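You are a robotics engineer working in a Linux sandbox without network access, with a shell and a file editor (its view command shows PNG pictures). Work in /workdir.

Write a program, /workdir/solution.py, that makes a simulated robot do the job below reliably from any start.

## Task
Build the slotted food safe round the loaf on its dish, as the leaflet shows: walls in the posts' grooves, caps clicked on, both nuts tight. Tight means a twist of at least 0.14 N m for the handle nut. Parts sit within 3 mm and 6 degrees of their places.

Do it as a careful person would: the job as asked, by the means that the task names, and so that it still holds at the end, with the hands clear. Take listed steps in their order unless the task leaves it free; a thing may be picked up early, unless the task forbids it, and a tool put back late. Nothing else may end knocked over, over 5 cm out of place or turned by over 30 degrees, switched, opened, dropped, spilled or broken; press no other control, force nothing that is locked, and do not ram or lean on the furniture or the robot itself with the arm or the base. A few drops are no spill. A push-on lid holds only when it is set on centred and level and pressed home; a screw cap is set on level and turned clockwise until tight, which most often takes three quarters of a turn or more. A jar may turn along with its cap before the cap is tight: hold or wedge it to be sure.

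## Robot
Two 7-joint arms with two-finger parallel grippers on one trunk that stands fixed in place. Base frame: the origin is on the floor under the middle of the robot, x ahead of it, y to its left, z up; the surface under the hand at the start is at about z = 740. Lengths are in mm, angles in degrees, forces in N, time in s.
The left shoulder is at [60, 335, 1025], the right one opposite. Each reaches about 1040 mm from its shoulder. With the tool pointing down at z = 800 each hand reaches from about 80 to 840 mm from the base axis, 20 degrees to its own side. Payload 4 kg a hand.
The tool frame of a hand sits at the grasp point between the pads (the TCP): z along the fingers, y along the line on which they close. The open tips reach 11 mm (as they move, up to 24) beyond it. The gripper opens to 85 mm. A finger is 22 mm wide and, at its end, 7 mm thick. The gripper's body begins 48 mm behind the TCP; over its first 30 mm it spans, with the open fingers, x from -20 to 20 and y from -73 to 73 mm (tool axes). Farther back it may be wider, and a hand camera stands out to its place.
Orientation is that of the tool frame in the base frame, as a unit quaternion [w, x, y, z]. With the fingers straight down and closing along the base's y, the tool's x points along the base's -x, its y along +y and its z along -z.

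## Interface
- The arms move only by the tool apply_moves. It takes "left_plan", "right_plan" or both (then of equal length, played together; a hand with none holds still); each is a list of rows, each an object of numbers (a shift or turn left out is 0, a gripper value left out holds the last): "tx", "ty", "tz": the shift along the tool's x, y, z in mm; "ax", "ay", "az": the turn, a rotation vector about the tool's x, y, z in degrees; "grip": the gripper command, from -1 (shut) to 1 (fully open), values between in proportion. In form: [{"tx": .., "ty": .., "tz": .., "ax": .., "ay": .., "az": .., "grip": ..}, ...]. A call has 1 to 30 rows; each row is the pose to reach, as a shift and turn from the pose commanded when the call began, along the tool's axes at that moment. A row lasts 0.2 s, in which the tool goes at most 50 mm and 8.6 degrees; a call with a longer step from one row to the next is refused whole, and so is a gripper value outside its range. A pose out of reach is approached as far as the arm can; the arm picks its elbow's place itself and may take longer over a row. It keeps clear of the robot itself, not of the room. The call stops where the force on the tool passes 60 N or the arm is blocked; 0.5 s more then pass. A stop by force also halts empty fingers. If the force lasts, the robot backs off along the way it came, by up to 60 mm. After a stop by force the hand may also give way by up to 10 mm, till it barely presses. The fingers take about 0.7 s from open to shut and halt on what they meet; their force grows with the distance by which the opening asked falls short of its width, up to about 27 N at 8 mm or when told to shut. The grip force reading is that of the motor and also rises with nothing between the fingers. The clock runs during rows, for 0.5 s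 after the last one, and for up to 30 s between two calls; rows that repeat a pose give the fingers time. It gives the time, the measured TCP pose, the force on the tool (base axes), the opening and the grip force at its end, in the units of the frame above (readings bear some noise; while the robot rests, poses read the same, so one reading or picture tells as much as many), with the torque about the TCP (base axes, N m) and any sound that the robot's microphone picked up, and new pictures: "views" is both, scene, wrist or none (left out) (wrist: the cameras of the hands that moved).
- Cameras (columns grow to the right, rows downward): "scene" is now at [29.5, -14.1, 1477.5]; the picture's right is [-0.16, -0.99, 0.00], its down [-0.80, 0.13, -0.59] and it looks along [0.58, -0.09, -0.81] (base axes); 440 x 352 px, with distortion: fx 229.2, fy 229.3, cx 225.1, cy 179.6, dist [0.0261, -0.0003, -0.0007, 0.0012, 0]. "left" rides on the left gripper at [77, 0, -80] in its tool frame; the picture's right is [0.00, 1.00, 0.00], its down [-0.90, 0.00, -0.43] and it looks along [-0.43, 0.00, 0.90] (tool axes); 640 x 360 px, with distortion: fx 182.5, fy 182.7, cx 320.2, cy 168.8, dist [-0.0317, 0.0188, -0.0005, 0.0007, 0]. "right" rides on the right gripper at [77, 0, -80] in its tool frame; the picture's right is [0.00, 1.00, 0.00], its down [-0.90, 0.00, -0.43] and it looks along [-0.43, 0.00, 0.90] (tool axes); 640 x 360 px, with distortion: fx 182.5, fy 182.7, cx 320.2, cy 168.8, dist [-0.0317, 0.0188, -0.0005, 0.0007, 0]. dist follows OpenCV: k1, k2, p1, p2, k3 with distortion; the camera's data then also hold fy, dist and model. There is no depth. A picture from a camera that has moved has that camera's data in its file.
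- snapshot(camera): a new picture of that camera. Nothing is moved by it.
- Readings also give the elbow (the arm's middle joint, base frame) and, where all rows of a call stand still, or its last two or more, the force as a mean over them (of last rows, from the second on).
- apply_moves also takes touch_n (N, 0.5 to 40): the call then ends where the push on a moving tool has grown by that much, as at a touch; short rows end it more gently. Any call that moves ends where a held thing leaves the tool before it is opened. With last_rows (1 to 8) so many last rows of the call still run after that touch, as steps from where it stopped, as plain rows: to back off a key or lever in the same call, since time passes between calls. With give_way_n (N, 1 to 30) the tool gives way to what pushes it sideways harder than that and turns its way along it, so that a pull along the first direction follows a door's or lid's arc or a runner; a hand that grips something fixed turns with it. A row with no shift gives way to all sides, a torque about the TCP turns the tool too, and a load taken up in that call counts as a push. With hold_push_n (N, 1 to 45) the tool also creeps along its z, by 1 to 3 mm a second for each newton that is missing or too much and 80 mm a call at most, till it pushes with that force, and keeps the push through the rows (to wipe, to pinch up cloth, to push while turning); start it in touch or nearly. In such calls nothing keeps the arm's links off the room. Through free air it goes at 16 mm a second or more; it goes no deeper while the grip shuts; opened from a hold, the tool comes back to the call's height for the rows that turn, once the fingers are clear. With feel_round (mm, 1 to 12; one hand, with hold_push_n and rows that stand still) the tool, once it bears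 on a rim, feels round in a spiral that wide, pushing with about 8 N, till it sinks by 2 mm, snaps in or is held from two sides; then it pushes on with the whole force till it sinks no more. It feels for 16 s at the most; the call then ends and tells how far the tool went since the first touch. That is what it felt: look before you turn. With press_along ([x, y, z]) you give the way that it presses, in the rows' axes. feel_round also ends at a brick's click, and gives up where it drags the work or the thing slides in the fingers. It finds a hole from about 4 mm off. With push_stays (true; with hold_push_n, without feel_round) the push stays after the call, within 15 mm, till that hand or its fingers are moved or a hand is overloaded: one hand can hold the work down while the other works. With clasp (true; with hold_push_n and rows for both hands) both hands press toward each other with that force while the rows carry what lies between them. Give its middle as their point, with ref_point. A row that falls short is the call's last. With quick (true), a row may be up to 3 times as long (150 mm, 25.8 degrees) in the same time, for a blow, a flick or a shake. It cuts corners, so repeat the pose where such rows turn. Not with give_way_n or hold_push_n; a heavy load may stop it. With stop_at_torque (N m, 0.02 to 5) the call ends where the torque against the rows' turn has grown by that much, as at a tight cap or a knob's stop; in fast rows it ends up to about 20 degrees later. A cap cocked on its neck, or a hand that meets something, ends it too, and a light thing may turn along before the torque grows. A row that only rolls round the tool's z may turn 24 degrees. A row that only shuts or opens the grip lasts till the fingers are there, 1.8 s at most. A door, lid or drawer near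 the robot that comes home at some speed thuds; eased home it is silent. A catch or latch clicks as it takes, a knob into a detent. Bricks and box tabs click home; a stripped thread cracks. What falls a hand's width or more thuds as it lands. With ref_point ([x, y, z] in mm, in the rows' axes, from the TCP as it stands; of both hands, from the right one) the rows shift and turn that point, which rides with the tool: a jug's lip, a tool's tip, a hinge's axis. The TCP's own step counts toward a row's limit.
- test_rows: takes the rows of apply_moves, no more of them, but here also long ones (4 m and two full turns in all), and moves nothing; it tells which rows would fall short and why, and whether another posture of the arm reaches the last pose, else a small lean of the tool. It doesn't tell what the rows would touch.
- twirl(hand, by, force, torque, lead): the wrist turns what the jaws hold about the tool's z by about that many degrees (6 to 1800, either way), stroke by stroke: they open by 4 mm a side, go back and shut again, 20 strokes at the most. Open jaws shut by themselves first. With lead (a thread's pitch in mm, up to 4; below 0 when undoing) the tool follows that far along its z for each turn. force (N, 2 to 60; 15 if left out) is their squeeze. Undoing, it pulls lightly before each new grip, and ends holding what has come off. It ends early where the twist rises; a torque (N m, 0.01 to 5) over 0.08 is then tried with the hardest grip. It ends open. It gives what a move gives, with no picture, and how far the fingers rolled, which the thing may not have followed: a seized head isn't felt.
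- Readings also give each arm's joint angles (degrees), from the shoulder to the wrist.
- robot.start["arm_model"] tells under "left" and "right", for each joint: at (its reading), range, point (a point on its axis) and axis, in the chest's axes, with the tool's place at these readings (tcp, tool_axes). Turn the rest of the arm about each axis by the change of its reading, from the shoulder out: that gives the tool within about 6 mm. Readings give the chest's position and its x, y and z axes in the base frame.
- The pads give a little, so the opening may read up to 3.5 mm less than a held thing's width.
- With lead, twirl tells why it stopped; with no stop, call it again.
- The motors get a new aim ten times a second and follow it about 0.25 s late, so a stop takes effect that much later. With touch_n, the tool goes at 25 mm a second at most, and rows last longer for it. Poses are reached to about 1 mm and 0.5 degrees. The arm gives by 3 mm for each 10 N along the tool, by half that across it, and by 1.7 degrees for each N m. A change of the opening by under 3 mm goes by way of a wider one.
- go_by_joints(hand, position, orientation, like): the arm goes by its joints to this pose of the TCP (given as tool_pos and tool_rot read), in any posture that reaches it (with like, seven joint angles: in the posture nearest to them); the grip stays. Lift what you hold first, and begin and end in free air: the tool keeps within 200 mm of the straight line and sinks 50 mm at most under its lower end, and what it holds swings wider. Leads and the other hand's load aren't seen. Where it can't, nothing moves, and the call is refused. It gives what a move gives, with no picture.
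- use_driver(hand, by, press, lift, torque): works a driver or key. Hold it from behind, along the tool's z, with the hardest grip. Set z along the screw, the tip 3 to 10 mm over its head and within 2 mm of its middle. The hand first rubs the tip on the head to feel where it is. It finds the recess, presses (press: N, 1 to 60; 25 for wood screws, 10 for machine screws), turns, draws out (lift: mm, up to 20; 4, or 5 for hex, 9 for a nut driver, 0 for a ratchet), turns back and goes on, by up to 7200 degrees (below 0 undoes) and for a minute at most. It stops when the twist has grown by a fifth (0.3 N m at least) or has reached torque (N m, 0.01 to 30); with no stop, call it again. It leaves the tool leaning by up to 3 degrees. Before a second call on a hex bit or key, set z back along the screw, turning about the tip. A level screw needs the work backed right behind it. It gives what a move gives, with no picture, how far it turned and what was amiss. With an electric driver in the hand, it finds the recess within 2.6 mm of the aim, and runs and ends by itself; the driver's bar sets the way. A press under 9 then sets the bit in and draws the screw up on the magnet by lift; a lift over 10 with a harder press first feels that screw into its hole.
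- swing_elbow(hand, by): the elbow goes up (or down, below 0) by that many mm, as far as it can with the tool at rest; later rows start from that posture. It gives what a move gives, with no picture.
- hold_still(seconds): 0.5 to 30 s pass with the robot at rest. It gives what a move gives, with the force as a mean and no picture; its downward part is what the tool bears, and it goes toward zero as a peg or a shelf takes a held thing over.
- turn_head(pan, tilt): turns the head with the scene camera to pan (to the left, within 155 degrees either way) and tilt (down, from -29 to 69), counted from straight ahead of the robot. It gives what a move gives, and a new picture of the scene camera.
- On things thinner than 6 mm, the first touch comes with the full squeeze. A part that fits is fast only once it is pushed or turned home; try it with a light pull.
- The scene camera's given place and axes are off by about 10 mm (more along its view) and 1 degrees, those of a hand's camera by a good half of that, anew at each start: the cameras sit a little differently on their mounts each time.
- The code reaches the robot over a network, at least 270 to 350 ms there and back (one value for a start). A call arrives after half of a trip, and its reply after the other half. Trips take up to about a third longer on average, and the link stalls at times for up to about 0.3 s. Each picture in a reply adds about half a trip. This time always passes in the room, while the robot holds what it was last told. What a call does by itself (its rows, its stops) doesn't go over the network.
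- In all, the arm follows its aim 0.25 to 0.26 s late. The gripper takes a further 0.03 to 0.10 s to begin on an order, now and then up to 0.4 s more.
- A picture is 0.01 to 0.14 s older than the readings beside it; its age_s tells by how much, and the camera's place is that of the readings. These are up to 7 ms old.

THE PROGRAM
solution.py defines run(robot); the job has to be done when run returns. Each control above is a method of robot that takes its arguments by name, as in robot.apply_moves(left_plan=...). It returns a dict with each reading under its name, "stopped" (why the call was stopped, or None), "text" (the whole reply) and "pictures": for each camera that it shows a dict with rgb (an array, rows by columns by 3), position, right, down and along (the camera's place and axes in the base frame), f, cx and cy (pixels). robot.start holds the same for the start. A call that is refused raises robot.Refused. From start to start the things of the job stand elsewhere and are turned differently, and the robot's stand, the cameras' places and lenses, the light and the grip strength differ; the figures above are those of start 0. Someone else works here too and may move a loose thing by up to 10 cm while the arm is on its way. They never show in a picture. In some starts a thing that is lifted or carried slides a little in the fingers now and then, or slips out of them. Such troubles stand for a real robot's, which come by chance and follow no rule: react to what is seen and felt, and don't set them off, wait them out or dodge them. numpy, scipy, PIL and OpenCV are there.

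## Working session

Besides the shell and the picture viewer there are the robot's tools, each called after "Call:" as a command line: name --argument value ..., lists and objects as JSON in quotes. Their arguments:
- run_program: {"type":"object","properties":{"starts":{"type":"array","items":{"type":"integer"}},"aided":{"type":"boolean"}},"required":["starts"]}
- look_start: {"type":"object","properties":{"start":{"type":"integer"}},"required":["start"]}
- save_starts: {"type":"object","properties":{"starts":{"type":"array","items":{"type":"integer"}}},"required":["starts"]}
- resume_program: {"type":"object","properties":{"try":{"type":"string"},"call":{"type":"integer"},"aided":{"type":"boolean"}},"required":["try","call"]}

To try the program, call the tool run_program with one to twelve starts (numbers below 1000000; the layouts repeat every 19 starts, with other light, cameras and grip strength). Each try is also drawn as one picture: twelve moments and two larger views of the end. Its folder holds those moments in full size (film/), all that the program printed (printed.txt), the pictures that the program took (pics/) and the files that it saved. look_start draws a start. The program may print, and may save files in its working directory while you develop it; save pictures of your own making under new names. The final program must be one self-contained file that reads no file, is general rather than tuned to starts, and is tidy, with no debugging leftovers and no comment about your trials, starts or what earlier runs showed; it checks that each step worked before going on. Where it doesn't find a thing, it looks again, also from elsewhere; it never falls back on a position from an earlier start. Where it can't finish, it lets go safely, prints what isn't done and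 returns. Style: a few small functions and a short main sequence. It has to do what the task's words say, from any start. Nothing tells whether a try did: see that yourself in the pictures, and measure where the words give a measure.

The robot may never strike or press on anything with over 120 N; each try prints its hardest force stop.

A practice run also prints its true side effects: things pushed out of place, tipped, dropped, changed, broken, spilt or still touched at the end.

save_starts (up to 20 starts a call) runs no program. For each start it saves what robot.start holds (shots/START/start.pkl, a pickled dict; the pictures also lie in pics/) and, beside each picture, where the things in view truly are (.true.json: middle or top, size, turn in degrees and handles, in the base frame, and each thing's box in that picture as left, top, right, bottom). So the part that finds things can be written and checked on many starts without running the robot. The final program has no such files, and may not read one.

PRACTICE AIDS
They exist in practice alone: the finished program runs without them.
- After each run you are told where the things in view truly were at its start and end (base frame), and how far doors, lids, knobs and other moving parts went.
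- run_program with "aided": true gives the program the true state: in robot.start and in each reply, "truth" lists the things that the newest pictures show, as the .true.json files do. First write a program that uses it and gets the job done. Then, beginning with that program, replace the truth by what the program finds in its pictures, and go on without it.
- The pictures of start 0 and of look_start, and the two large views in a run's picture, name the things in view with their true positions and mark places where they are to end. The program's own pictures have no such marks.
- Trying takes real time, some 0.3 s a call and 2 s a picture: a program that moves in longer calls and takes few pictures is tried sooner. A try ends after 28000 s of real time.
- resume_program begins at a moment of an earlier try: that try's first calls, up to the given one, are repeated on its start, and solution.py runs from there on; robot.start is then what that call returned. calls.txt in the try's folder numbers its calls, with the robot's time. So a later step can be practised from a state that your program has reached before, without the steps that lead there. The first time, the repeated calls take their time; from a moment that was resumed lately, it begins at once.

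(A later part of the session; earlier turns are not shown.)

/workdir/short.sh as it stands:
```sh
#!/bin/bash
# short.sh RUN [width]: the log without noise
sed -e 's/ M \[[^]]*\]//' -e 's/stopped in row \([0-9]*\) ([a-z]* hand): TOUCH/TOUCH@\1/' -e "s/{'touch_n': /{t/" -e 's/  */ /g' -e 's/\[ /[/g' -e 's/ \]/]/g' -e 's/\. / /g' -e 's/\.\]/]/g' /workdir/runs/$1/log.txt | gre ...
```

```bash
cd /workdir; cat /tmp/t29.txt | cut -c1-200; cat > brief.sh <<'EOF'
#!/bin/bash
# brief.sh RUN: events and contact moves only
./short.sh $1 400 | sed -e "s/'press_along[^}]*}/}/" -e 's/ F \[[^]]*\]//' -e 's/ turn \[[^]]*\]//' -e 's/ base None//' | grep -v -E '^#[0-9]+ t[0-9]+ (apply|go_by) . [0-9]* ?\[[^a-z]*op [0-9. ]*(e [^a-z]*)?$' | cut -c1-${2:-130}
EOF
chmod +x brief.sh; ./brief.sh 020_start120 | head -150
```

```text
0 17 base 1 0.4/0 board 1 0.2/0 leaflet 1 0.7/0 wall 4 1.3/0 post 4 0.7/1 roof 1 0.3/0 dish 1 0.5/0 loaf 1 1.6/0 handle 1 1.4/0 cap 4 1.1/0 nut 2 1.2/0 
1 17 base 1 0.4/0 board 1 0.4/0 leaflet 1 1.8/0 wall 4 1.3/0 post 4 1.4/10 roof 1 0.4/0 dish 1 0.2/0 loaf 1 1.0/0 handle 1 1.5/0 cap 4 1.4/0 nut 2 1.3/0 
2 16 base 1 0.2/0 board 1 0.4/0 leaflet 1 3.3/0 wall 4 1.0/0 post 4 0.5/1 roof 1 0.3/0 dish 1 0.6/0 loaf 1 1.0/0 handle 1 0.1/0 cap 4 1.1/0 nut 2 9.4/0 
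3 15 base 1 0.5/0 board 1 0.3/0 leaflet 1 1.8/0 wall 4 1.5/0 post 4 0.9/1 roof 1 0.2/0 dish 1 0.7/0 loaf 1 1.1/0 handle 1 0.5/0 cap 4 1.0/0 nut 2 5.7/0 
4 15 base 1 0.2/0 board 1 0.3/0 leaflet 1 3.4/0 wall 4 1.1/0 post 4 0.7/1 roof 1 0.3/0 dish 1 0.9/0 loaf 1 2.6/0 handle 1 1.4/0 cap 4 0.9/0 nut 2 0.7/0 
5 13 base 1 0.1/0 board 1 0.3/0 leaflet 1 1.1/0 wall 4 0.9/0 post 4 2.1/15 roof 1 0.4/0 dish 1 0.7/0 loaf 1 1.7/1 handle 1 0.8/0 cap 4 1.7/0 nut 2 1.9/0 
6 12 base 1 0.5/0 board 1 0.3/0 leaflet 1 2.8/1 wall 4 3.5/0 post 4 0.8/1 roof 1 0.1/0 dish 1 0.6/0 loaf 1 0.4/1 handle 1 0.4/0 cap 4 1.7/0 nut 2 1.5/0 
7 13 base 1 0.1/0 board 1 0.5/0 leaflet 1 5.0/0 wall 4 1.3/0 post 4 0.7/1 roof 1 0.2/0 dish 1 0.8/0 loaf 1 3.0/0 handle 1 1.1/0 cap 4 2.3/0 nut 2 0.7/0 
8 14 base 1 0.4/0 board 1 0.5/0 leaflet 1 1.4/0 wall 4 1.3/0 post 4 0.8/1 roof 1 0.3/0 dish 1 0.6/0 loaf 1 0.7/0 handle 1 0.2/0 cap 4 1.6/0 nut 2 0.7/0 
9 15 base 1 0.3/0 board 1 0.2/0 leaflet 1 2.0/0 wall 4 1.0/0 post 4 0.6/1 roof 1 0.2/0 dish 1 0.7/0 loaf 1 0.4/1 handle 1 1.1/0 cap 4 1.1/0 nut 2 6.3/0 
10 15 base 1 0.5/0 board 1 0.4/0 leaflet 1 1.5/0 wall 4 1.3/0 post 4 1.1/6 roof 1 0.4/0 dish 1 0.9/0 loaf 1 2.6/0 handle 1 0.9/0 cap 4 2.3/0 nut 2 1.2/0 
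11 14 base 1 0.3/0 board 1 0.2/0 leaflet 1 1.1/0 wall 4 1.2/0 post 4 1.0/7 roof 1 0.7/0 dish 1 0.9/0 loaf 1 1.6/1 handle 1 0.8/0 cap 4 0.8/0 nut 2 0.8/0 
12 14 base 1 0.2/0 board 1 0.4/0 leaflet 1 3.4/1 wall 4 0.8/0 post 4 0.8/8 roof 1 0.2/0 dish 1 0.7/0 loaf 1 1.9/0 handle 1 0.7/0 cap 4 1.0/0 nut 2 6.8/0 
14 13 base 1 0.3/0 board 1 0.4/0 leaflet 1 5.5/0 wall 4 1.7/0 post 4 1.1/0 roof 1 0.2/0 dish 1 1.0/0 loaf 1 1.1/0 handle 1 0.7/0 cap 4 1.6/0 nut 2 0.7/0 
15 13 base 1 0.2/0 board 1 0.2/0 leaflet 1 2.7/1 wall 4 1.3/0 post 4 0.6/1 roof 1 0.3/0 dish 1 0.5/0 loaf 1 1130.2/88 handle 1 1.1/0 cap 4 2.1/0 nut 2 2.6/0 
16 12 base 1 0.1/0 board 1 0.3/0 leaflet 1 2.0/0 wall 4 0.8/0 post 4 0.6/2 roof 1 0.4/0 dish 1 0.7/0 loaf 1 2.1/0 handle 1 1.3/0 cap 4 1.4/0 nut 2 0.7/0 
17 14 base 1 0.5/0 board 1 0.3/0 leaflet 1 1.2/0 wall 4 1.1/0 post 4 0.9/1 roof 1 0.3/0 dish 1 0.7/0 loaf 1 0.4/0 handle 1 0.7/0 cap 4 1.1/0 nut 2 0.6/0 
18 15 base 1 0.6/0 board 1 0.3/0 leaflet 1 1.3/0 wall 4 0.9/0 post 4 0.6/1 roof 1 0.3/0 dish 1 1.1/0 loaf 1 0.6/0 handle 1 0.4/0 cap 4 0.6/0 nut 2 1.6/0 
32 13 base 1 0.1/0 board 1 0.3/0 leaflet 1 2.5/0 wall 4 1.3/0 post 4 0.6/2 roof 1 0.2/0 dish 1 0.6/0 loaf 1 1.1/0 handle 1 0.1/0 cap 4 1.2/0 nut 2 0.6/0 
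42 12 base 1 0.5/0 board 1 0.4/0 leaflet 1 2.7/0 wall 4 1.0/0 post 4 0.6/2 roof 1 0.3/0 dish 1 0.7/0 loaf 1 2.0/0 handle 1 1.2/0 cap 4 0.5/0 nut 2 0.5/0 
SIGHT wall left 0.31 [502.3 269.7 750.1]
 fit wall share 0.95 106 shift [0.3 0.4 -0] at [502.6 270 750.1] yaw 90.07
 VS wall [0.4 0 0 0.1 2.5 3]
TAKE wall left 0.00 grip 0.00 [502.6 270 750.1] tilt 2.47 lean 2.47 -> [0 75 12 0 0 -0] lean 0.00
#139 t340 apply l 10 {t6} [506.2 269.8 832.8] op 15.90 0.00 e [-0 -0.6 -1.3] 0.3
 fit wall share 0.90 105 shift [-0 -0.3 -0.3] at [498 -70.7 876.7] yaw 89.76
 fit base share 0.81 440 shift [-0.2 -0.5 0] at [572.7 -71.8 750] yaw 89.62
#145 t351 apply l 6 {t3} [496.9 -71.2 937.1] op 2.80 17.90 e [-0.8 -0.1 -0.3] 0.3
 VS wall [-0 -0.7 -0.3 -0.2 0 0]
 off [-0.75 -0.13]
#146 t357 apply l 28 {t2.5} [497.3 -70.9 916.5] op 2.80 18.10 e [-0.4 0.2 -0.4] 0.3
#147 t362 apply l 21 {t6} [498.1 -71.9 845.3] op 2.80 17.70 TOUCH@20 e [0.4 -0.8 -0] 0.2
HEIGHT -0.11 off [0.45 -0.83]
 fit base share 0.80 921 shift [0.1 0.2 0] at [572.8 -71.5 750] yaw 89.74
 fit wall share 0.86 124 shift [0.2 -0 -0.9] at [498.1 -71.2 761.1] yaw 89.76
 VS wall [-0.2 0.8 0 -0.3 0 0]
== CK 150 wall wall 72 cpu 2
SIGHT wall left 0.09 [457.4 269.8 750.1]
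 fit wall share 1.00 160 shift [-0.1 0.5 0] at [457.4 270.3 750.1] yaw 90.01
 VS wall [0.2 0.3 0 0 2.5 3]
TAKE wall left 0.09 grip 0.00 [457.4 270.3 750.1] tilt 2.47 lean 2.47 -> [75 0 12 0 0 90] lean 0.00
#154 t375 apply l 11 {t6} [461.2 271.6 833.4] op 16.00 0.00 e [0.3 0.9 -0.7] 0.2
 fit wall share 0.88 97 shift [0.5 -0 -3.7] at [573.6 3 873.5] yaw 179.60
 fit base share 0.83 500 shift [-0.1 0.2 0] at [572.7 -71.3 750] yaw 89.67
#160 t386 apply l 6 {t3} [571.3 4 942.2] op 2.50 18.30 e [-0.4 -0.1 0.7] 0.2
 VS wall [-0.5 -0.8 -0.5 -0.4 0.2 0]
 off [-0.39 -0.11]
#161 t392 apply l 28 {t2.5} [572.1 3.7 920] op 2.50 17.80 e [0.4 -0.4 -1] 0.2
#162 t398 apply l 21 {t6} [572.6 4.4 848.7] op 2.50 17.90 TOUCH@20 e [0.9 0.3 -0] 0.2
HEIGHT -0.78 off [0.91 0.29]
 fit base share 0.79 874 shift [-0.1 0.2 0] at [572.6 -71.1 750] yaw 89.66
 fit wall share 0.98 121 shift [0 0.1 -0.4] at [573.1 4 761.6] yaw 179.70
 VS wall [-1 -0.1 0 -0.3 0 0]
== CK 165 wall wall 135 cpu 3
SIGHT wall left 0.53 [412.7 269.7 750.1]
 fit wall share 0.94 108 shift [-0.7 0.2 0] at [412 269.9 750.1] yaw 90.09
 VS wall [-0 -0.1 0 0.1 2.7 3]
TAKE wall left 0.51 grip 0.40 [412 269.9 750.1] tilt 2.67 lean 20.16 -> [-75 0 12 0 0 90] lean 20.00
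#169 t412 apply l 11 {t6} [415.4 266 832.8] op 15.90 0.20 e [-0.5 -0.5 -0.7] 0.2
 fit wall share 0.92 118 shift [2.2 -0 -1.3] at [574.3 -146.2 875.3] yaw 179.82
 fit base share 0.57 387 shift [-0.1 -0.1 0] at [572.5 -71.2 750] yaw 89.50
 fit base share 0.56 388 shift [-0.1 -0 0] at [572.5 -71.2 750] yaw 89.50
#175 t424 apply l 6 {t3} [568.2 -146.1 938.2] op 2.80 17.90 e [0.6 -0.4 -0.3] 0.4
 VS wall [1.2 -0.2 -1.7 -0.2 1.4 0]
 off [0.62 -0.38]
#176 t429 apply l 28 {t2.5} [567.6 -145.2 926.1] op 2.80 17.70 TOUCH@22 e [0 0.5 -0] 0.4
#177 t434 apply l 17 {t2.5} [568.3 -147.6 916.9] op 2.80 18.20 e [0.7 -0.6 -1.1] 0.2
#178 t438 apply l 21 {t6} [569 -147.6 846.4] op 2.80 18.20 TOUCH@20 e [1.4 -0.6 -0] 0.2
HEIGHT -0.12 off [1.42 -1.88]
 fit base share 0.60 742 shift [0.3 -1 0] at [572.8 -72.2 750] yaw 89.57
 fit base share 0.60 743 shift [0.4 -1.1 0] at [572.8 -72.2 750] yaw 89.58
 fit wall share 0.95 128 shift [-0 -0.5 0.1] at [572.2 -147.7 762.1] yaw 179.67
 VS wall [0.3 -0.2 0 -0.4 0 0]
== CK 181 wall wall 221 cpu 4
SIGHT wall right 0.55 [371.2 269.8 750]
 fit wall share 0.66 108 shift [1.5 0.1 0] at [372.7 269.9 750] yaw 91.32
 fit wall share 0.69 108 shift [1.8 0.1 0] at [373 269.9 750] yaw 91.26
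 VS wall [2.1 -0.1 0.1 1.3 2.2 3]
TAKE wall right 0.24 grip 0.20 [372.7 269.9 750.1] tilt 2.19 lean 10.20 -> [-0 -75 12 0 0 180] lean 10.00
#187 t463 apply r 10 {t6} [369.1 268.2 833.7] op 16.50 0.10 e [0.1 0.2 -0.3] 0.3
 fit wall share 1.00 98 shift [0 1.9 0.5] at [647.7 -71 877.6] yaw -90.51
 fit base share 0.75 542 shift [0.3 1 0] at [573.1 -71.2 750] yaw 89.56
#193 t474 apply r 6 {t3} [646.8 -72.9 937.3] op 2.90 18.20 e [-0.7 0.9 0.2] 0.2
 VS wall [0.7 0.5 0.5 0.5 0.6 0]
 off [-0.74 0.86]
#194 t478 apply r 28 {t2.5} [648.7 -73.8 929.8] op 2.90 17.80 TOUCH@15 e [1.2 -0 -0] 0.2
#195 t481 apply r 23 {t2.5} [649.2 -73.8 929.7] op 2.90 18.20 TOUCH@9 e [0.4 -0 -0] 0.2
#196 t486 apply r 23 {t2.5} [646.1 -74.3 917] op 2.90 18.10 e [-0.1 -0.5 0.4] 0.3
#197 t491 apply r 21 {t6} [646.9 -73.1 845.6] op 2.90 17.80 TOUCH@20 e [0.7 0.7 0] 0.5
HEIGHT 0.50 off [-0.64 0.66]
 fit base share 0.55 962 shift [-0.3 -0.2 0] at [572.7 -71.3 750] yaw 89.55
 fit base share 0.56 963 shift [-0.4 -0.1 0] at [572.7 -71.3 750] yaw 89.54
 fit wall share 1.00 151 shift [-0.3 0 0.1] at [647.4 -71.9 762.1] yaw -90.59
 VS wall [0.7 0.1 0 -0.5 0 0]
== CK 200 wall wall 312 cpu 6
SQUARE [75 75 12 0 0 180]
 fit base share 0.71 688 shift [0.4 0.1 0] at [573.2 -71.2 750] yaw 89.57
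 fit post share 0.88 105 shift [-0.4 -0.4 -0] at [498.3 4 762] yaw -90.64
 VS post [0.7 0.4 0.5 -0.4 0 0]
== CK 204 square wall 322 cpu 6
SQUARE [-75 75 12 -0 -0 -90]
 fit base share 0.64 666 shift [0.1 -1.3 0] at [573.2 -72.5 750] yaw 89.51
 fit base share 0.63 665 shift [0.1 -1.3 0] at [573.2 -72.5 750] yaw 89.52
 fit post share 0.84 104 shift [-0.1 0.7 -0] at [497.5 -146.2 762] yaw -2.69
 VS post [0.6 -0.9 0.5 2.5 0 0]
== CK 207 square wall 331 cpu 7
SQUARE [-75 -75 12 0 0 -0]
 fit base share 0.57 690 shift [-1 0.1 0] at [572.3 -72.4 750] yaw 89.69
 fit base share 0.57 690 shift [-1 0.1 0] at [572.3 -72.4 750] yaw 89.70
 fit post share 0.87 105 shift [0.1 0.4 -0] at [646.9 -147.4 762] yaw 89.66
 VS post [-0.1 -0.8 0.5 -0.3 0 0]
== CK 210 square wall 339 cpu 7
SQUARE [75 -75 12 0 0 90]
 fit base share 0.55 661 shift [-0 1.1 0] at [572.2 -71.4 750] yaw 89.57
 fit base share 0.54 661 shift [-0 1.1 0] at [572.2 -71.4 750] yaw 89.57
 fit post share 0.80 114 shift [0.3 -0.1 -0] at [648.1 2.9 762] yaw 177.45
 VS post [-0.2 0.1 0.5 2.6 0 0] base [0.2 -0.4 0 -0.4 0 0]
== CK 214 square wall 355 cpu 8
SIGHT roof right 0.32 [588 -304.9 750.4]
 fit roof share 1.00 601 shift [-0.1 -0 -0.6] at [587.9 -305 749.8] yaw 93.01
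 VS roof [0.9 0 0 0 0 0] base [0.2 -0.4 0 -0.4 0 0]
TAKE roof right 0.00 grip 0.00 [587.9 -305 750] tilt 0.00 lean 0.00 -> [0 0 97 0 0 180] lean 0.00
#220 t550 apply r 11 {t6} [587.1 -305.6 780.2] op 26.50 0.00 e [-0.4 -0.7 -0.4] 0.1
 fit roof share 0.96 283 shift [0 0.2 0.1] at [572.1 -71.2 877.4] yaw -90.27
 fit base share 0.00 0 shift [0 0 0] at [572.2 -71.4 750] yaw 89.57
 fit base share 0.00 0 shift [0 0 0] at [572.2 -71.4 750] yaw 89.57
#226 t559 apply r 4 {t3} [571.6 -72.9 896.8] op 14.00 22.90 e [-0.1 -0.7 -0.6] 0.2
 VS roof [1.1 -0.3 0.4 -0.3 0.2 0] base [0.2 -0.4 0 -0.4 0 0]
 off [-0.14 -0.75]
#227 t564 apply r 19 {t2.5} [571.6 -72.9 883.7] op 14.00 22.90 e [-0.1 -0.7 -0.2] 0.2
#228 t566 apply r 8 {t6} [572.6 -72.3 877.8] op 14.00 22.50 TOUCH@7 e [0.9 -0.1 0] 0.2
HEIGHT 0.35 off [0.86 -0.15]
 fit roof share 1.00 275 shift [1 -0.2 -0] at [573.2 -71.5 847] yaw -90.36
 fit roof share 1.00 273 shift [-0 0 0.2] at [573.2 -71.5 847.2] yaw -90.36
 VS roof [0.2 -0.5 -0 -0.4 0 0] base [1.2 -0.5 -0 -0.4 0 0]
== CK 231 roof wall 419 cpu 9
SIGHT cap right 1.27 [359 73 750]
 tumbled cap share 0.85 89 mid [358.4 73 754.9] was [359 73 758] tilt 179.76 yaw -120.15
 VS cap [0.4 -0 -3.1 0 180 0] base [1.2 -0.5 -0 -0.4 0 0]
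!! TROUBLE in bring no hand gets at the cap
LET_GO
 fit roof share 0.99 937 shift [-0 0.1 0] at [573.2 -71.5 847] yaw -90.35
SIGHT cap left 1.83 [721 373.2 740]
 tumbled cap share 0.83 90 mid [721 374.1 745.1] was [721 373.2 748] tilt 179.28 yaw 58.46
 VS cap [0 0.1 -2.9 0 180 0]
!! TROUBLE in bring no hand gets at the cap
LET_GO
 fit roof share 1.00 939 shift [0.1 -0.1 -0] at [573.3 -71.5 847] yaw -90.36
SIGHT cap left 2.37 [721.5 198 740]
 tumbled cap share 0.82 90 mid [721.4 198 745.4] was [721.5 198 748] tilt 180.00 yaw 180.00
 VS cap [0.4 0 -2.6 0 180 0]
!! TROUBLE in bring no hand gets at the cap
LET_GO
 fit roof share 1.00 929 shift [0.1 -0 -0] at [573.4 -71.6 847] yaw -90.34
SIGHT cap left 2.44 [477.6 401.9 740]
 tumbled cap share 0.58 64 mid [479.5 402.8 748.9] was [477.6 401.9 748] tilt 26.71 yaw 45.35
 tumbled cap share 0.69 101 mid [477.5 402 750.6] was [477.6 401.9 748] tilt 0.00 yaw 0.00
 VS cap [0.5 -0 2.6 0 0 180]
TAKE cap left 2.13 grip 0.24 [477.5 402 742.6] tilt 0.00 lean 12.00 -> [75 75 101 0 0 0] lean 12.00
#278 t725 apply l 10 {t6} [478.8 406.7 772.2] op 29.80 0.20 e [0.4 0.6 1.9] 0.2
 fit cap share 0.74 27 shift [-0 -0.3 0.4] at [499.1 3.5 877.2] yaw 89.61
 fit roof share 0.97 184 shift [-0.6 -0.1 -0] at [572.7 -71.7 847] yaw -90.37
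#284 t736 apply l 4 {t3} [498.4 8.2 896] op 16.50 22.60 e [0.2 -0.6 -0.5] 0.2
 VS cap [0.1 -0.4 3.2 0 0.7 180]
 off [0.19 -0.61]
#285 t738 apply l 13 {t6} [498.7 8.2 893.2] op 16.50 22.80 TOUCH@5 e [0.5 -0.6 0] 0.2
#286 t756 apply l 3 {'hold_push_n': 10, 'feel_round': 3, } [497.8 4.8 892.2] op 16.50 22.80 the left tool went since the first tou
 TEXT left joints allow a turn about the tool's z of: [160.0, -270.0] | the left tool went since the first touch: [-1.1, -3.2, -0.
#287 t757 apply l 9 {t6} [496.8 5.2 891.6] op 16.00 22.80 TOUCH@2 e [-1 0.4 0] 0.6
HEIGHT 9.55 off [-1.41 -3.61]
```

```bash
cd /workdir && ls && wc -l dev/[a-h]_*.py && cat build.py
```

```text
brief.sh
build.py
cam.py
data
dev
dev_old1
dev_old2
lib.py
mont.py
pics
runs
short.sh
shots
solution.py
start0
sub.py
up.py
v
   89 dev/a_geom.py
  142 dev/b_shapes.py
  326 dev/c_vision.py
  200 dev/e_arm.py
  130 dev/f_cell.py
  148 dev/g_plan.py
  322 dev/h_steps.py
 1357 total
import sys,glob,pickle,base64
# build.py EXPERIMENT [RUN CALL]
src=''.join(open(f).read() for f in sorted(glob.glob('/workdir/dev/[a-h]_*.py')))
if sys.argv[1]!='final':
    ck=None
    if len(sys.argv)>2:
        tag,blob=pickle.load(open(f'/workdir/runs/{sys.argv[2]}/ck.pkl','rb'))[int(sys.argv[3])]; ck=base64.b64encode(blob).decode(); print('from',tag)
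    src+=open('/workdir/dev/harness.py').read()+f'CK = {ck!r}\n'
    x=open(f'/workdir/dev/{sys.argv[1]}.py').read()
    src+=(open('/workdir/dev/known.txt').read() if 'skip_survey' in x else '')+x
compile(src,'s','exec'); open('/workdir/solution.py','w').write(src)
```

```bash
cd /workdir && cat dev/a_geom.py dev/b_shapes.py
```

```text
"""Builds the slotted food safe round the loaf, in the order of the leaflet."""
import contextlib
import itertools
from dataclasses import dataclass
from functools import cache, cached_property

import cv2
import numpy as np
from scipy.optimize import least_squares, linear_sum_assignment
from scipy.spatial.transform import Rotation

UP = np.array([0.0, 0.0, 1.0])


class Trouble(Exception):
    """A step did not work out."""


# ---------------------------------------------------------------- poses (4 x 4 matrices; mm and degrees)

def pose(shift=(0, 0, 0), turn=(0, 0, 0)):
    T = np.eye(4)
    T[:3, :3] = Rotation.from_rotvec(np.radians(np.asarray(turn, float))).as_matrix()
    T[:3, 3] = shift
    return T


def flat(point, yaw=0.0):
    return pose(point, (0, 0, yaw))


def inv(T):
    return np.linalg.inv(T)


def carry(T, points):
    return np.asarray(points, float) @ T[:3, :3].T + T[:3, 3]


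def turn_of(T):
    return np.degrees(Rotation.from_matrix(T[:3, :3]).as_rotvec())


def as_row(T):
    return np.r_[T[:3, 3], turn_of(T)]


def yaw_of(T):
    return float(np.degrees(np.arctan2(T[1, 0], T[0, 0])))


def tilt_of(T):
    return between(T[:3, 2], UP)


def wrap(angle, period=360.0):
    return (angle + period / 2) % period - period / 2


def norm(v):
    return float(np.linalg.norm(v))


def between(a, b):
    return np.degrees(np.arctan2(np.linalg.norm(np.cross(a, b), axis=-1), (a * b).sum(-1)))


def gap(A, B):
    """Level distance between two poses."""
    return norm((A - B)[:2, 3])


def moved(T, shift):
    return pose(shift) @ T


def raised(T, height):
    return moved(T, height * UP)


def turned(T, turn, point):
    """The pose, turned about a point by a rotation vector of the base frame."""
    return pose(point, turn) @ moved(T, -np.asarray(point, float))


def pointing_down(point, yaw=0.0, lean=0.0):
    """Tool pose; at yaw 0 the camera is on the robot's side, and a lean above 0 lowers it."""
    return flat(point, yaw) @ pose(turn=(0, 180 - lean, 0))


# ---------------------------------------------------------------- the parts (origin in the middle of the underside)

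def ring(radius, z, x=0.0, y=0.0, corners=24):
    a = np.linspace(0, 2 * np.pi, corners, endpoint=False)
    return np.c_[x + radius * np.cos(a), y + radius * np.sin(a), np.full(corners, float(z))]


def slab(length, width, levels, radius=0.0, x=0.0):
    """Corners of a block with rounded upright edges."""
    a = np.radians(np.linspace(0, 90, 5 if radius else 1))
    arc = np.c_[length / 2 - radius + radius * np.cos(a), width / 2 - radius + radius * np.sin(a)]
    return np.array([(x + sx * u, sy * v, z) for u, v in arc for sx in (1, -1) for sy in (1, -1) for z in levels])


def block(low, high, step):
    """Points on the faces of a box."""
    axes = [np.linspace(a, b, max(2, int(np.ceil((b - a) / step)) + 1)) for a, b in zip(low, high)]
    points = np.stack(np.meshgrid(*axes, indexing='ij'), -1).reshape(-1, 3)
    return points[(np.isclose(points, low) | np.isclose(points, high)).any(1)]


def box(length, width, low, high, x=0.0, y=0.0):
    return np.array([(x - length / 2, y - width / 2, low), (x + length / 2, y + width / 2, high)])


@dataclass(eq=False)
class Kind:
    """A sort of part."""
    name: str
    boxes: list                     # the room that it takes
    colour: str = ''
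    period: float = 180             # the turn after which it looks the same
    pieces: list = ()               # convex pieces that make its outline
    holes: list = ()
    patches: list = ()              # level patches that give it away: colour, height, length, width, free rim
    marks: list = ()                # dark places that tell its quarter turns apart
    loose: tuple = ()               # how far a rough find may be off, along and about its axes
    tumbles: tuple = ()             # the tilts at which it may lie when it has fallen over

    @cached_property
    def size(self):
        return np.ptp(np.vstack(self.boxes), axis=0)

    @cached_property
    def skin(self):
        return np.vstack([block(low, high, 12) for low, high in self.boxes] if self.period else self.pieces)

    @cached_property
    def twins(self):
        """The turns that leave it looking the same."""
        turns = [flat((0, 0, 0), yaw) for yaw in np.arange(0, 360, self.period or 15)]
        return np.array(turns + [pose(UP * self.size[2], (0, 180, 0)) @ T for T in turns if self is NUT])

    def middle(self, T):
        return carry(T, UP * self.size[2] / 2)

    def resting(self, T, level):
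        """The pose, raised or lowered till the part just touches that level."""
        return raised(T, level - carry(T, self.skin)[:, 2].min())


@dataclass(eq=False)
class Part:
    kind: Kind
    at: np.ndarray
    fitted: bool = False

    @property
    def top(self):
        return self.kind.middle(self.at)[2] + np.abs(self.at[2, :3]) @ self.kind.size / 2

    def distance(self, points, within=15.0):
        """How far the nearest of the points is from the part, if within so much; below 0 inside it."""
        local = carry(inv(self.at), points)
        corners = np.vstack(self.kind.boxes)
        local = local[(np.abs(local - (corners.min(0) + corners.max(0)) / 2) < self.kind.size / 2 + within).all(1)]
        if not len(local):
            return within
        over = np.array([np.maximum(low - local, local - high) for low, high in self.kind.boxes])
        return (np.linalg.norm(np.maximum(over, 0), axis=-1) + np.minimum(over.max(-1), 0)).min()

    def hides(self, eye, points):
        """Which of the points lie behind the part."""
        eye, points = carry(inv(self.at), eye), carry(inv(self.at), points)
        t = (np.array(self.kind.boxes)[:, :, None] + np.array([-0.7, 0.7])[:, None, None] - eye) / (points - eye + 1e-9)
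        enter, leave = t.min(1).max(-1), t.max(1).min(-1)
        return ((enter < leave) & (leave > 0) & (enter < 0.985)).any(0)


TABLE, BOARD = 740.0, 750.0
PITCH, PLATE, ROD_TOP, ROOF_TOP, STUD, STUD_TOP = 75.0, 12.0, 110.0, 101.0, 62.0, 22.0
CORNERS = [(PITCH, PITCH), (-PITCH, PITCH), (-PITCH, -PITCH), (PITCH, -PITCH)]

PADS = Kind('pads', [], 'dark',
            pieces=[np.r_[slab(22, 6.5, (-26.1, 8.3)), slab(15.8, 6.5, (11.4,))] + (0, y, 0) for y in (-45.95, 45.95)])
ROD = Kind('rod', [box(6, 6, 0, ROD_TOP)])
STANDS = {'wall': Kind('rack', [box(120, 20, 0, 25)]), 'post': Kind('pin', [box(4, 4, 0, 35)])}
PLANK = Kind('board', [box(880, 380, 0, 10)], 'wood', pieces=[slab(880, 380, (0, 10))],
             patches=[('wood', 0, 880, 380, 15)], loose=(15, 15, 0, 0, 0, 2))
BASE = Kind('base', [box(180, 180, 0, PLATE)], 'green', loose=(20, 20, 0, 0, 0, 10), patches=[('green', PLATE, 180, 180, 15)],
            pieces=[slab(179, 179, (10.8,))],
            marks=[p for s in (-1, 1) for u in range(-16, 17, 4) for p in ((61 * s, u, 13), (u, 45 * s, 13))])
LEAFLET = Kind('leaflet', [box(420, 6, 0, 297)], 'white', 360, [block((-210, -1, 0), (210, 1, 297), 30)],
               patches=[('white', -5, 420, 24, 20)], loose=(15, 10, 0, 1, 0, 2))
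DISH = Kind('dish', [box(116, 84, 0, 16)], 'white', patches=[('white', 12, 116, 84, 12)], loose=(8, 8, 3, 1, 1, 6),
            pieces=[np.r_[slab(114, 82, (11,), 9), slab(116, 84, (14, 15), 9.5), slab(113, 81, (16.3,), 8)]])
CRUST = np.r_[slab(95, 51.7, (34.5,), 5.5), slab(88, 44.5, (40,), 5.5)]
LOAF = Kind('loaf', [box(96, 52, 0, 40)], 'brown', patches=[('brown', 30, 96, 52, 20)], loose=(8, 8, 4, 3, 3, 10),
            pieces=[np.r_[slab(95, 51, (1,), 4), CRUST], CRUST])
POST = Kind('post', [box(20, 20, 0, 85)], 'green', 360, [slab(20, 20, (0, 85), 1.5), slab(20, 20, (85,), 1.5)], loose=(6, 6, 1, 0, 0, 20),
            patches=[('green', 40, 18, 18, 15), ('green', 78, 18, 18, 15)], marks=[(8, 0, 85), (0, 8, 85)])
WALL = Kind('wall', [box(137, 3, 0, 84)], 'white', pieces=[np.r_[slab(137, 3, (3, 81)), slab(131, 3, (0, 84))]],
            patches=[('rim', 83, 134, 4, 6)], loose=(5, 3, 0, 3, 0, 3))
ROOF = Kind('roof', [box(180, 180, 0, 4), box(36, 14, 4, 16)] + [box(6, 6, 4, STUD_TOP, x) for x in (-STUD, STUD)], 'white',
            pieces=[slab(179.8, 179.8, (0, 4), 8)], loose=(6, 6, 1, 0.5, 0.5, 4),
            holes=[ring(3.85, 4, x, y) for x, y in CORNERS], patches=[('white', 3, 180, 180, 12)],
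            marks=[(x, y, 4) for x in (-14, 0, 14) for y in (-64, -47, -30, 30, 47, 64)])
CAP = Kind('cap', [box(17, 17, 0, 16)], 'green', 0, [np.r_[ring(8, 0), ring(8.5, 10.5), ring(8.5, 12.8), ring(4.8, 16)]],
           [ring(3.7, 0)], [('green', 3, 12, 12, 20)], loose=(6, 6, 8, 0, 0, 0), tumbles=(45, 90, 135, 180))
HANDLE = Kind('handle', [box(50, 20, 0, 6, x) for x in (-48, 48)] + [box(74, 12, 39, 51)] + [box(12, 12, 6, 39, x) for x in (-31, 31)],
              'green', loose=(8, 6, 8, 2, 5, 5), holes=[ring(3.6, 6, x) for x in (-STUD, STUD)],
              pieces=[slab(50, 20, (0, 6), 4, x) for x in (-48, 48)]
              + [np.vstack([carry(pose((x, 0, 45), (0, 90, 0)), ring(5.8, 0)) for x in (-20, 20)])],
              patches=[('green', 0, 140, 16, 14), ('green', 40, 60, 9, 10)])
NUT = Kind('nut', [box(21, 21, 0, 12)], 'yellow', 0, [np.r_[ring(10.4, 0), ring(10.4, 12)]],
           [ring(3, 0), ring(3, 12)], [('yellow', 1, 16, 16, 20)], loose=(6, 6, 8, 0, 0, 0), tumbles=(40, 80))
KIT = {WALL: 4, POST: 4, ROOF: 1, DISH: 1, LOAF: 1, HANDLE: 1, CAP: 4, NUT: 2}


def tip(opening):
    """How far the fingertips reach beyond the TCP."""
    return float(np.sqrt(61.6 ** 2 - (min(opening, 85) / 2 - 4.8) ** 2) - 37.3)


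@cache
def hand(opening):
    """The gripper, its camera and the wrist, in the tool frame."""
    w, e = opening / 2, tip(opening)
    finger = [(15.8, 0, 6.5, e - 3, e), (22, 0, 6.5, e - 38, e - 3), (16, 6.5, 12.5, e - 40, e - 11), (26, 0, 33, e - 62, e - 42)]
    return Kind('hand', [box(length, b - a, low, high, 0, side * (w + (a + b) / 2)) for length, a, b, low, high in finger for side in (-1, 1)]
                + [box(40, 146, -80, -52)])
```

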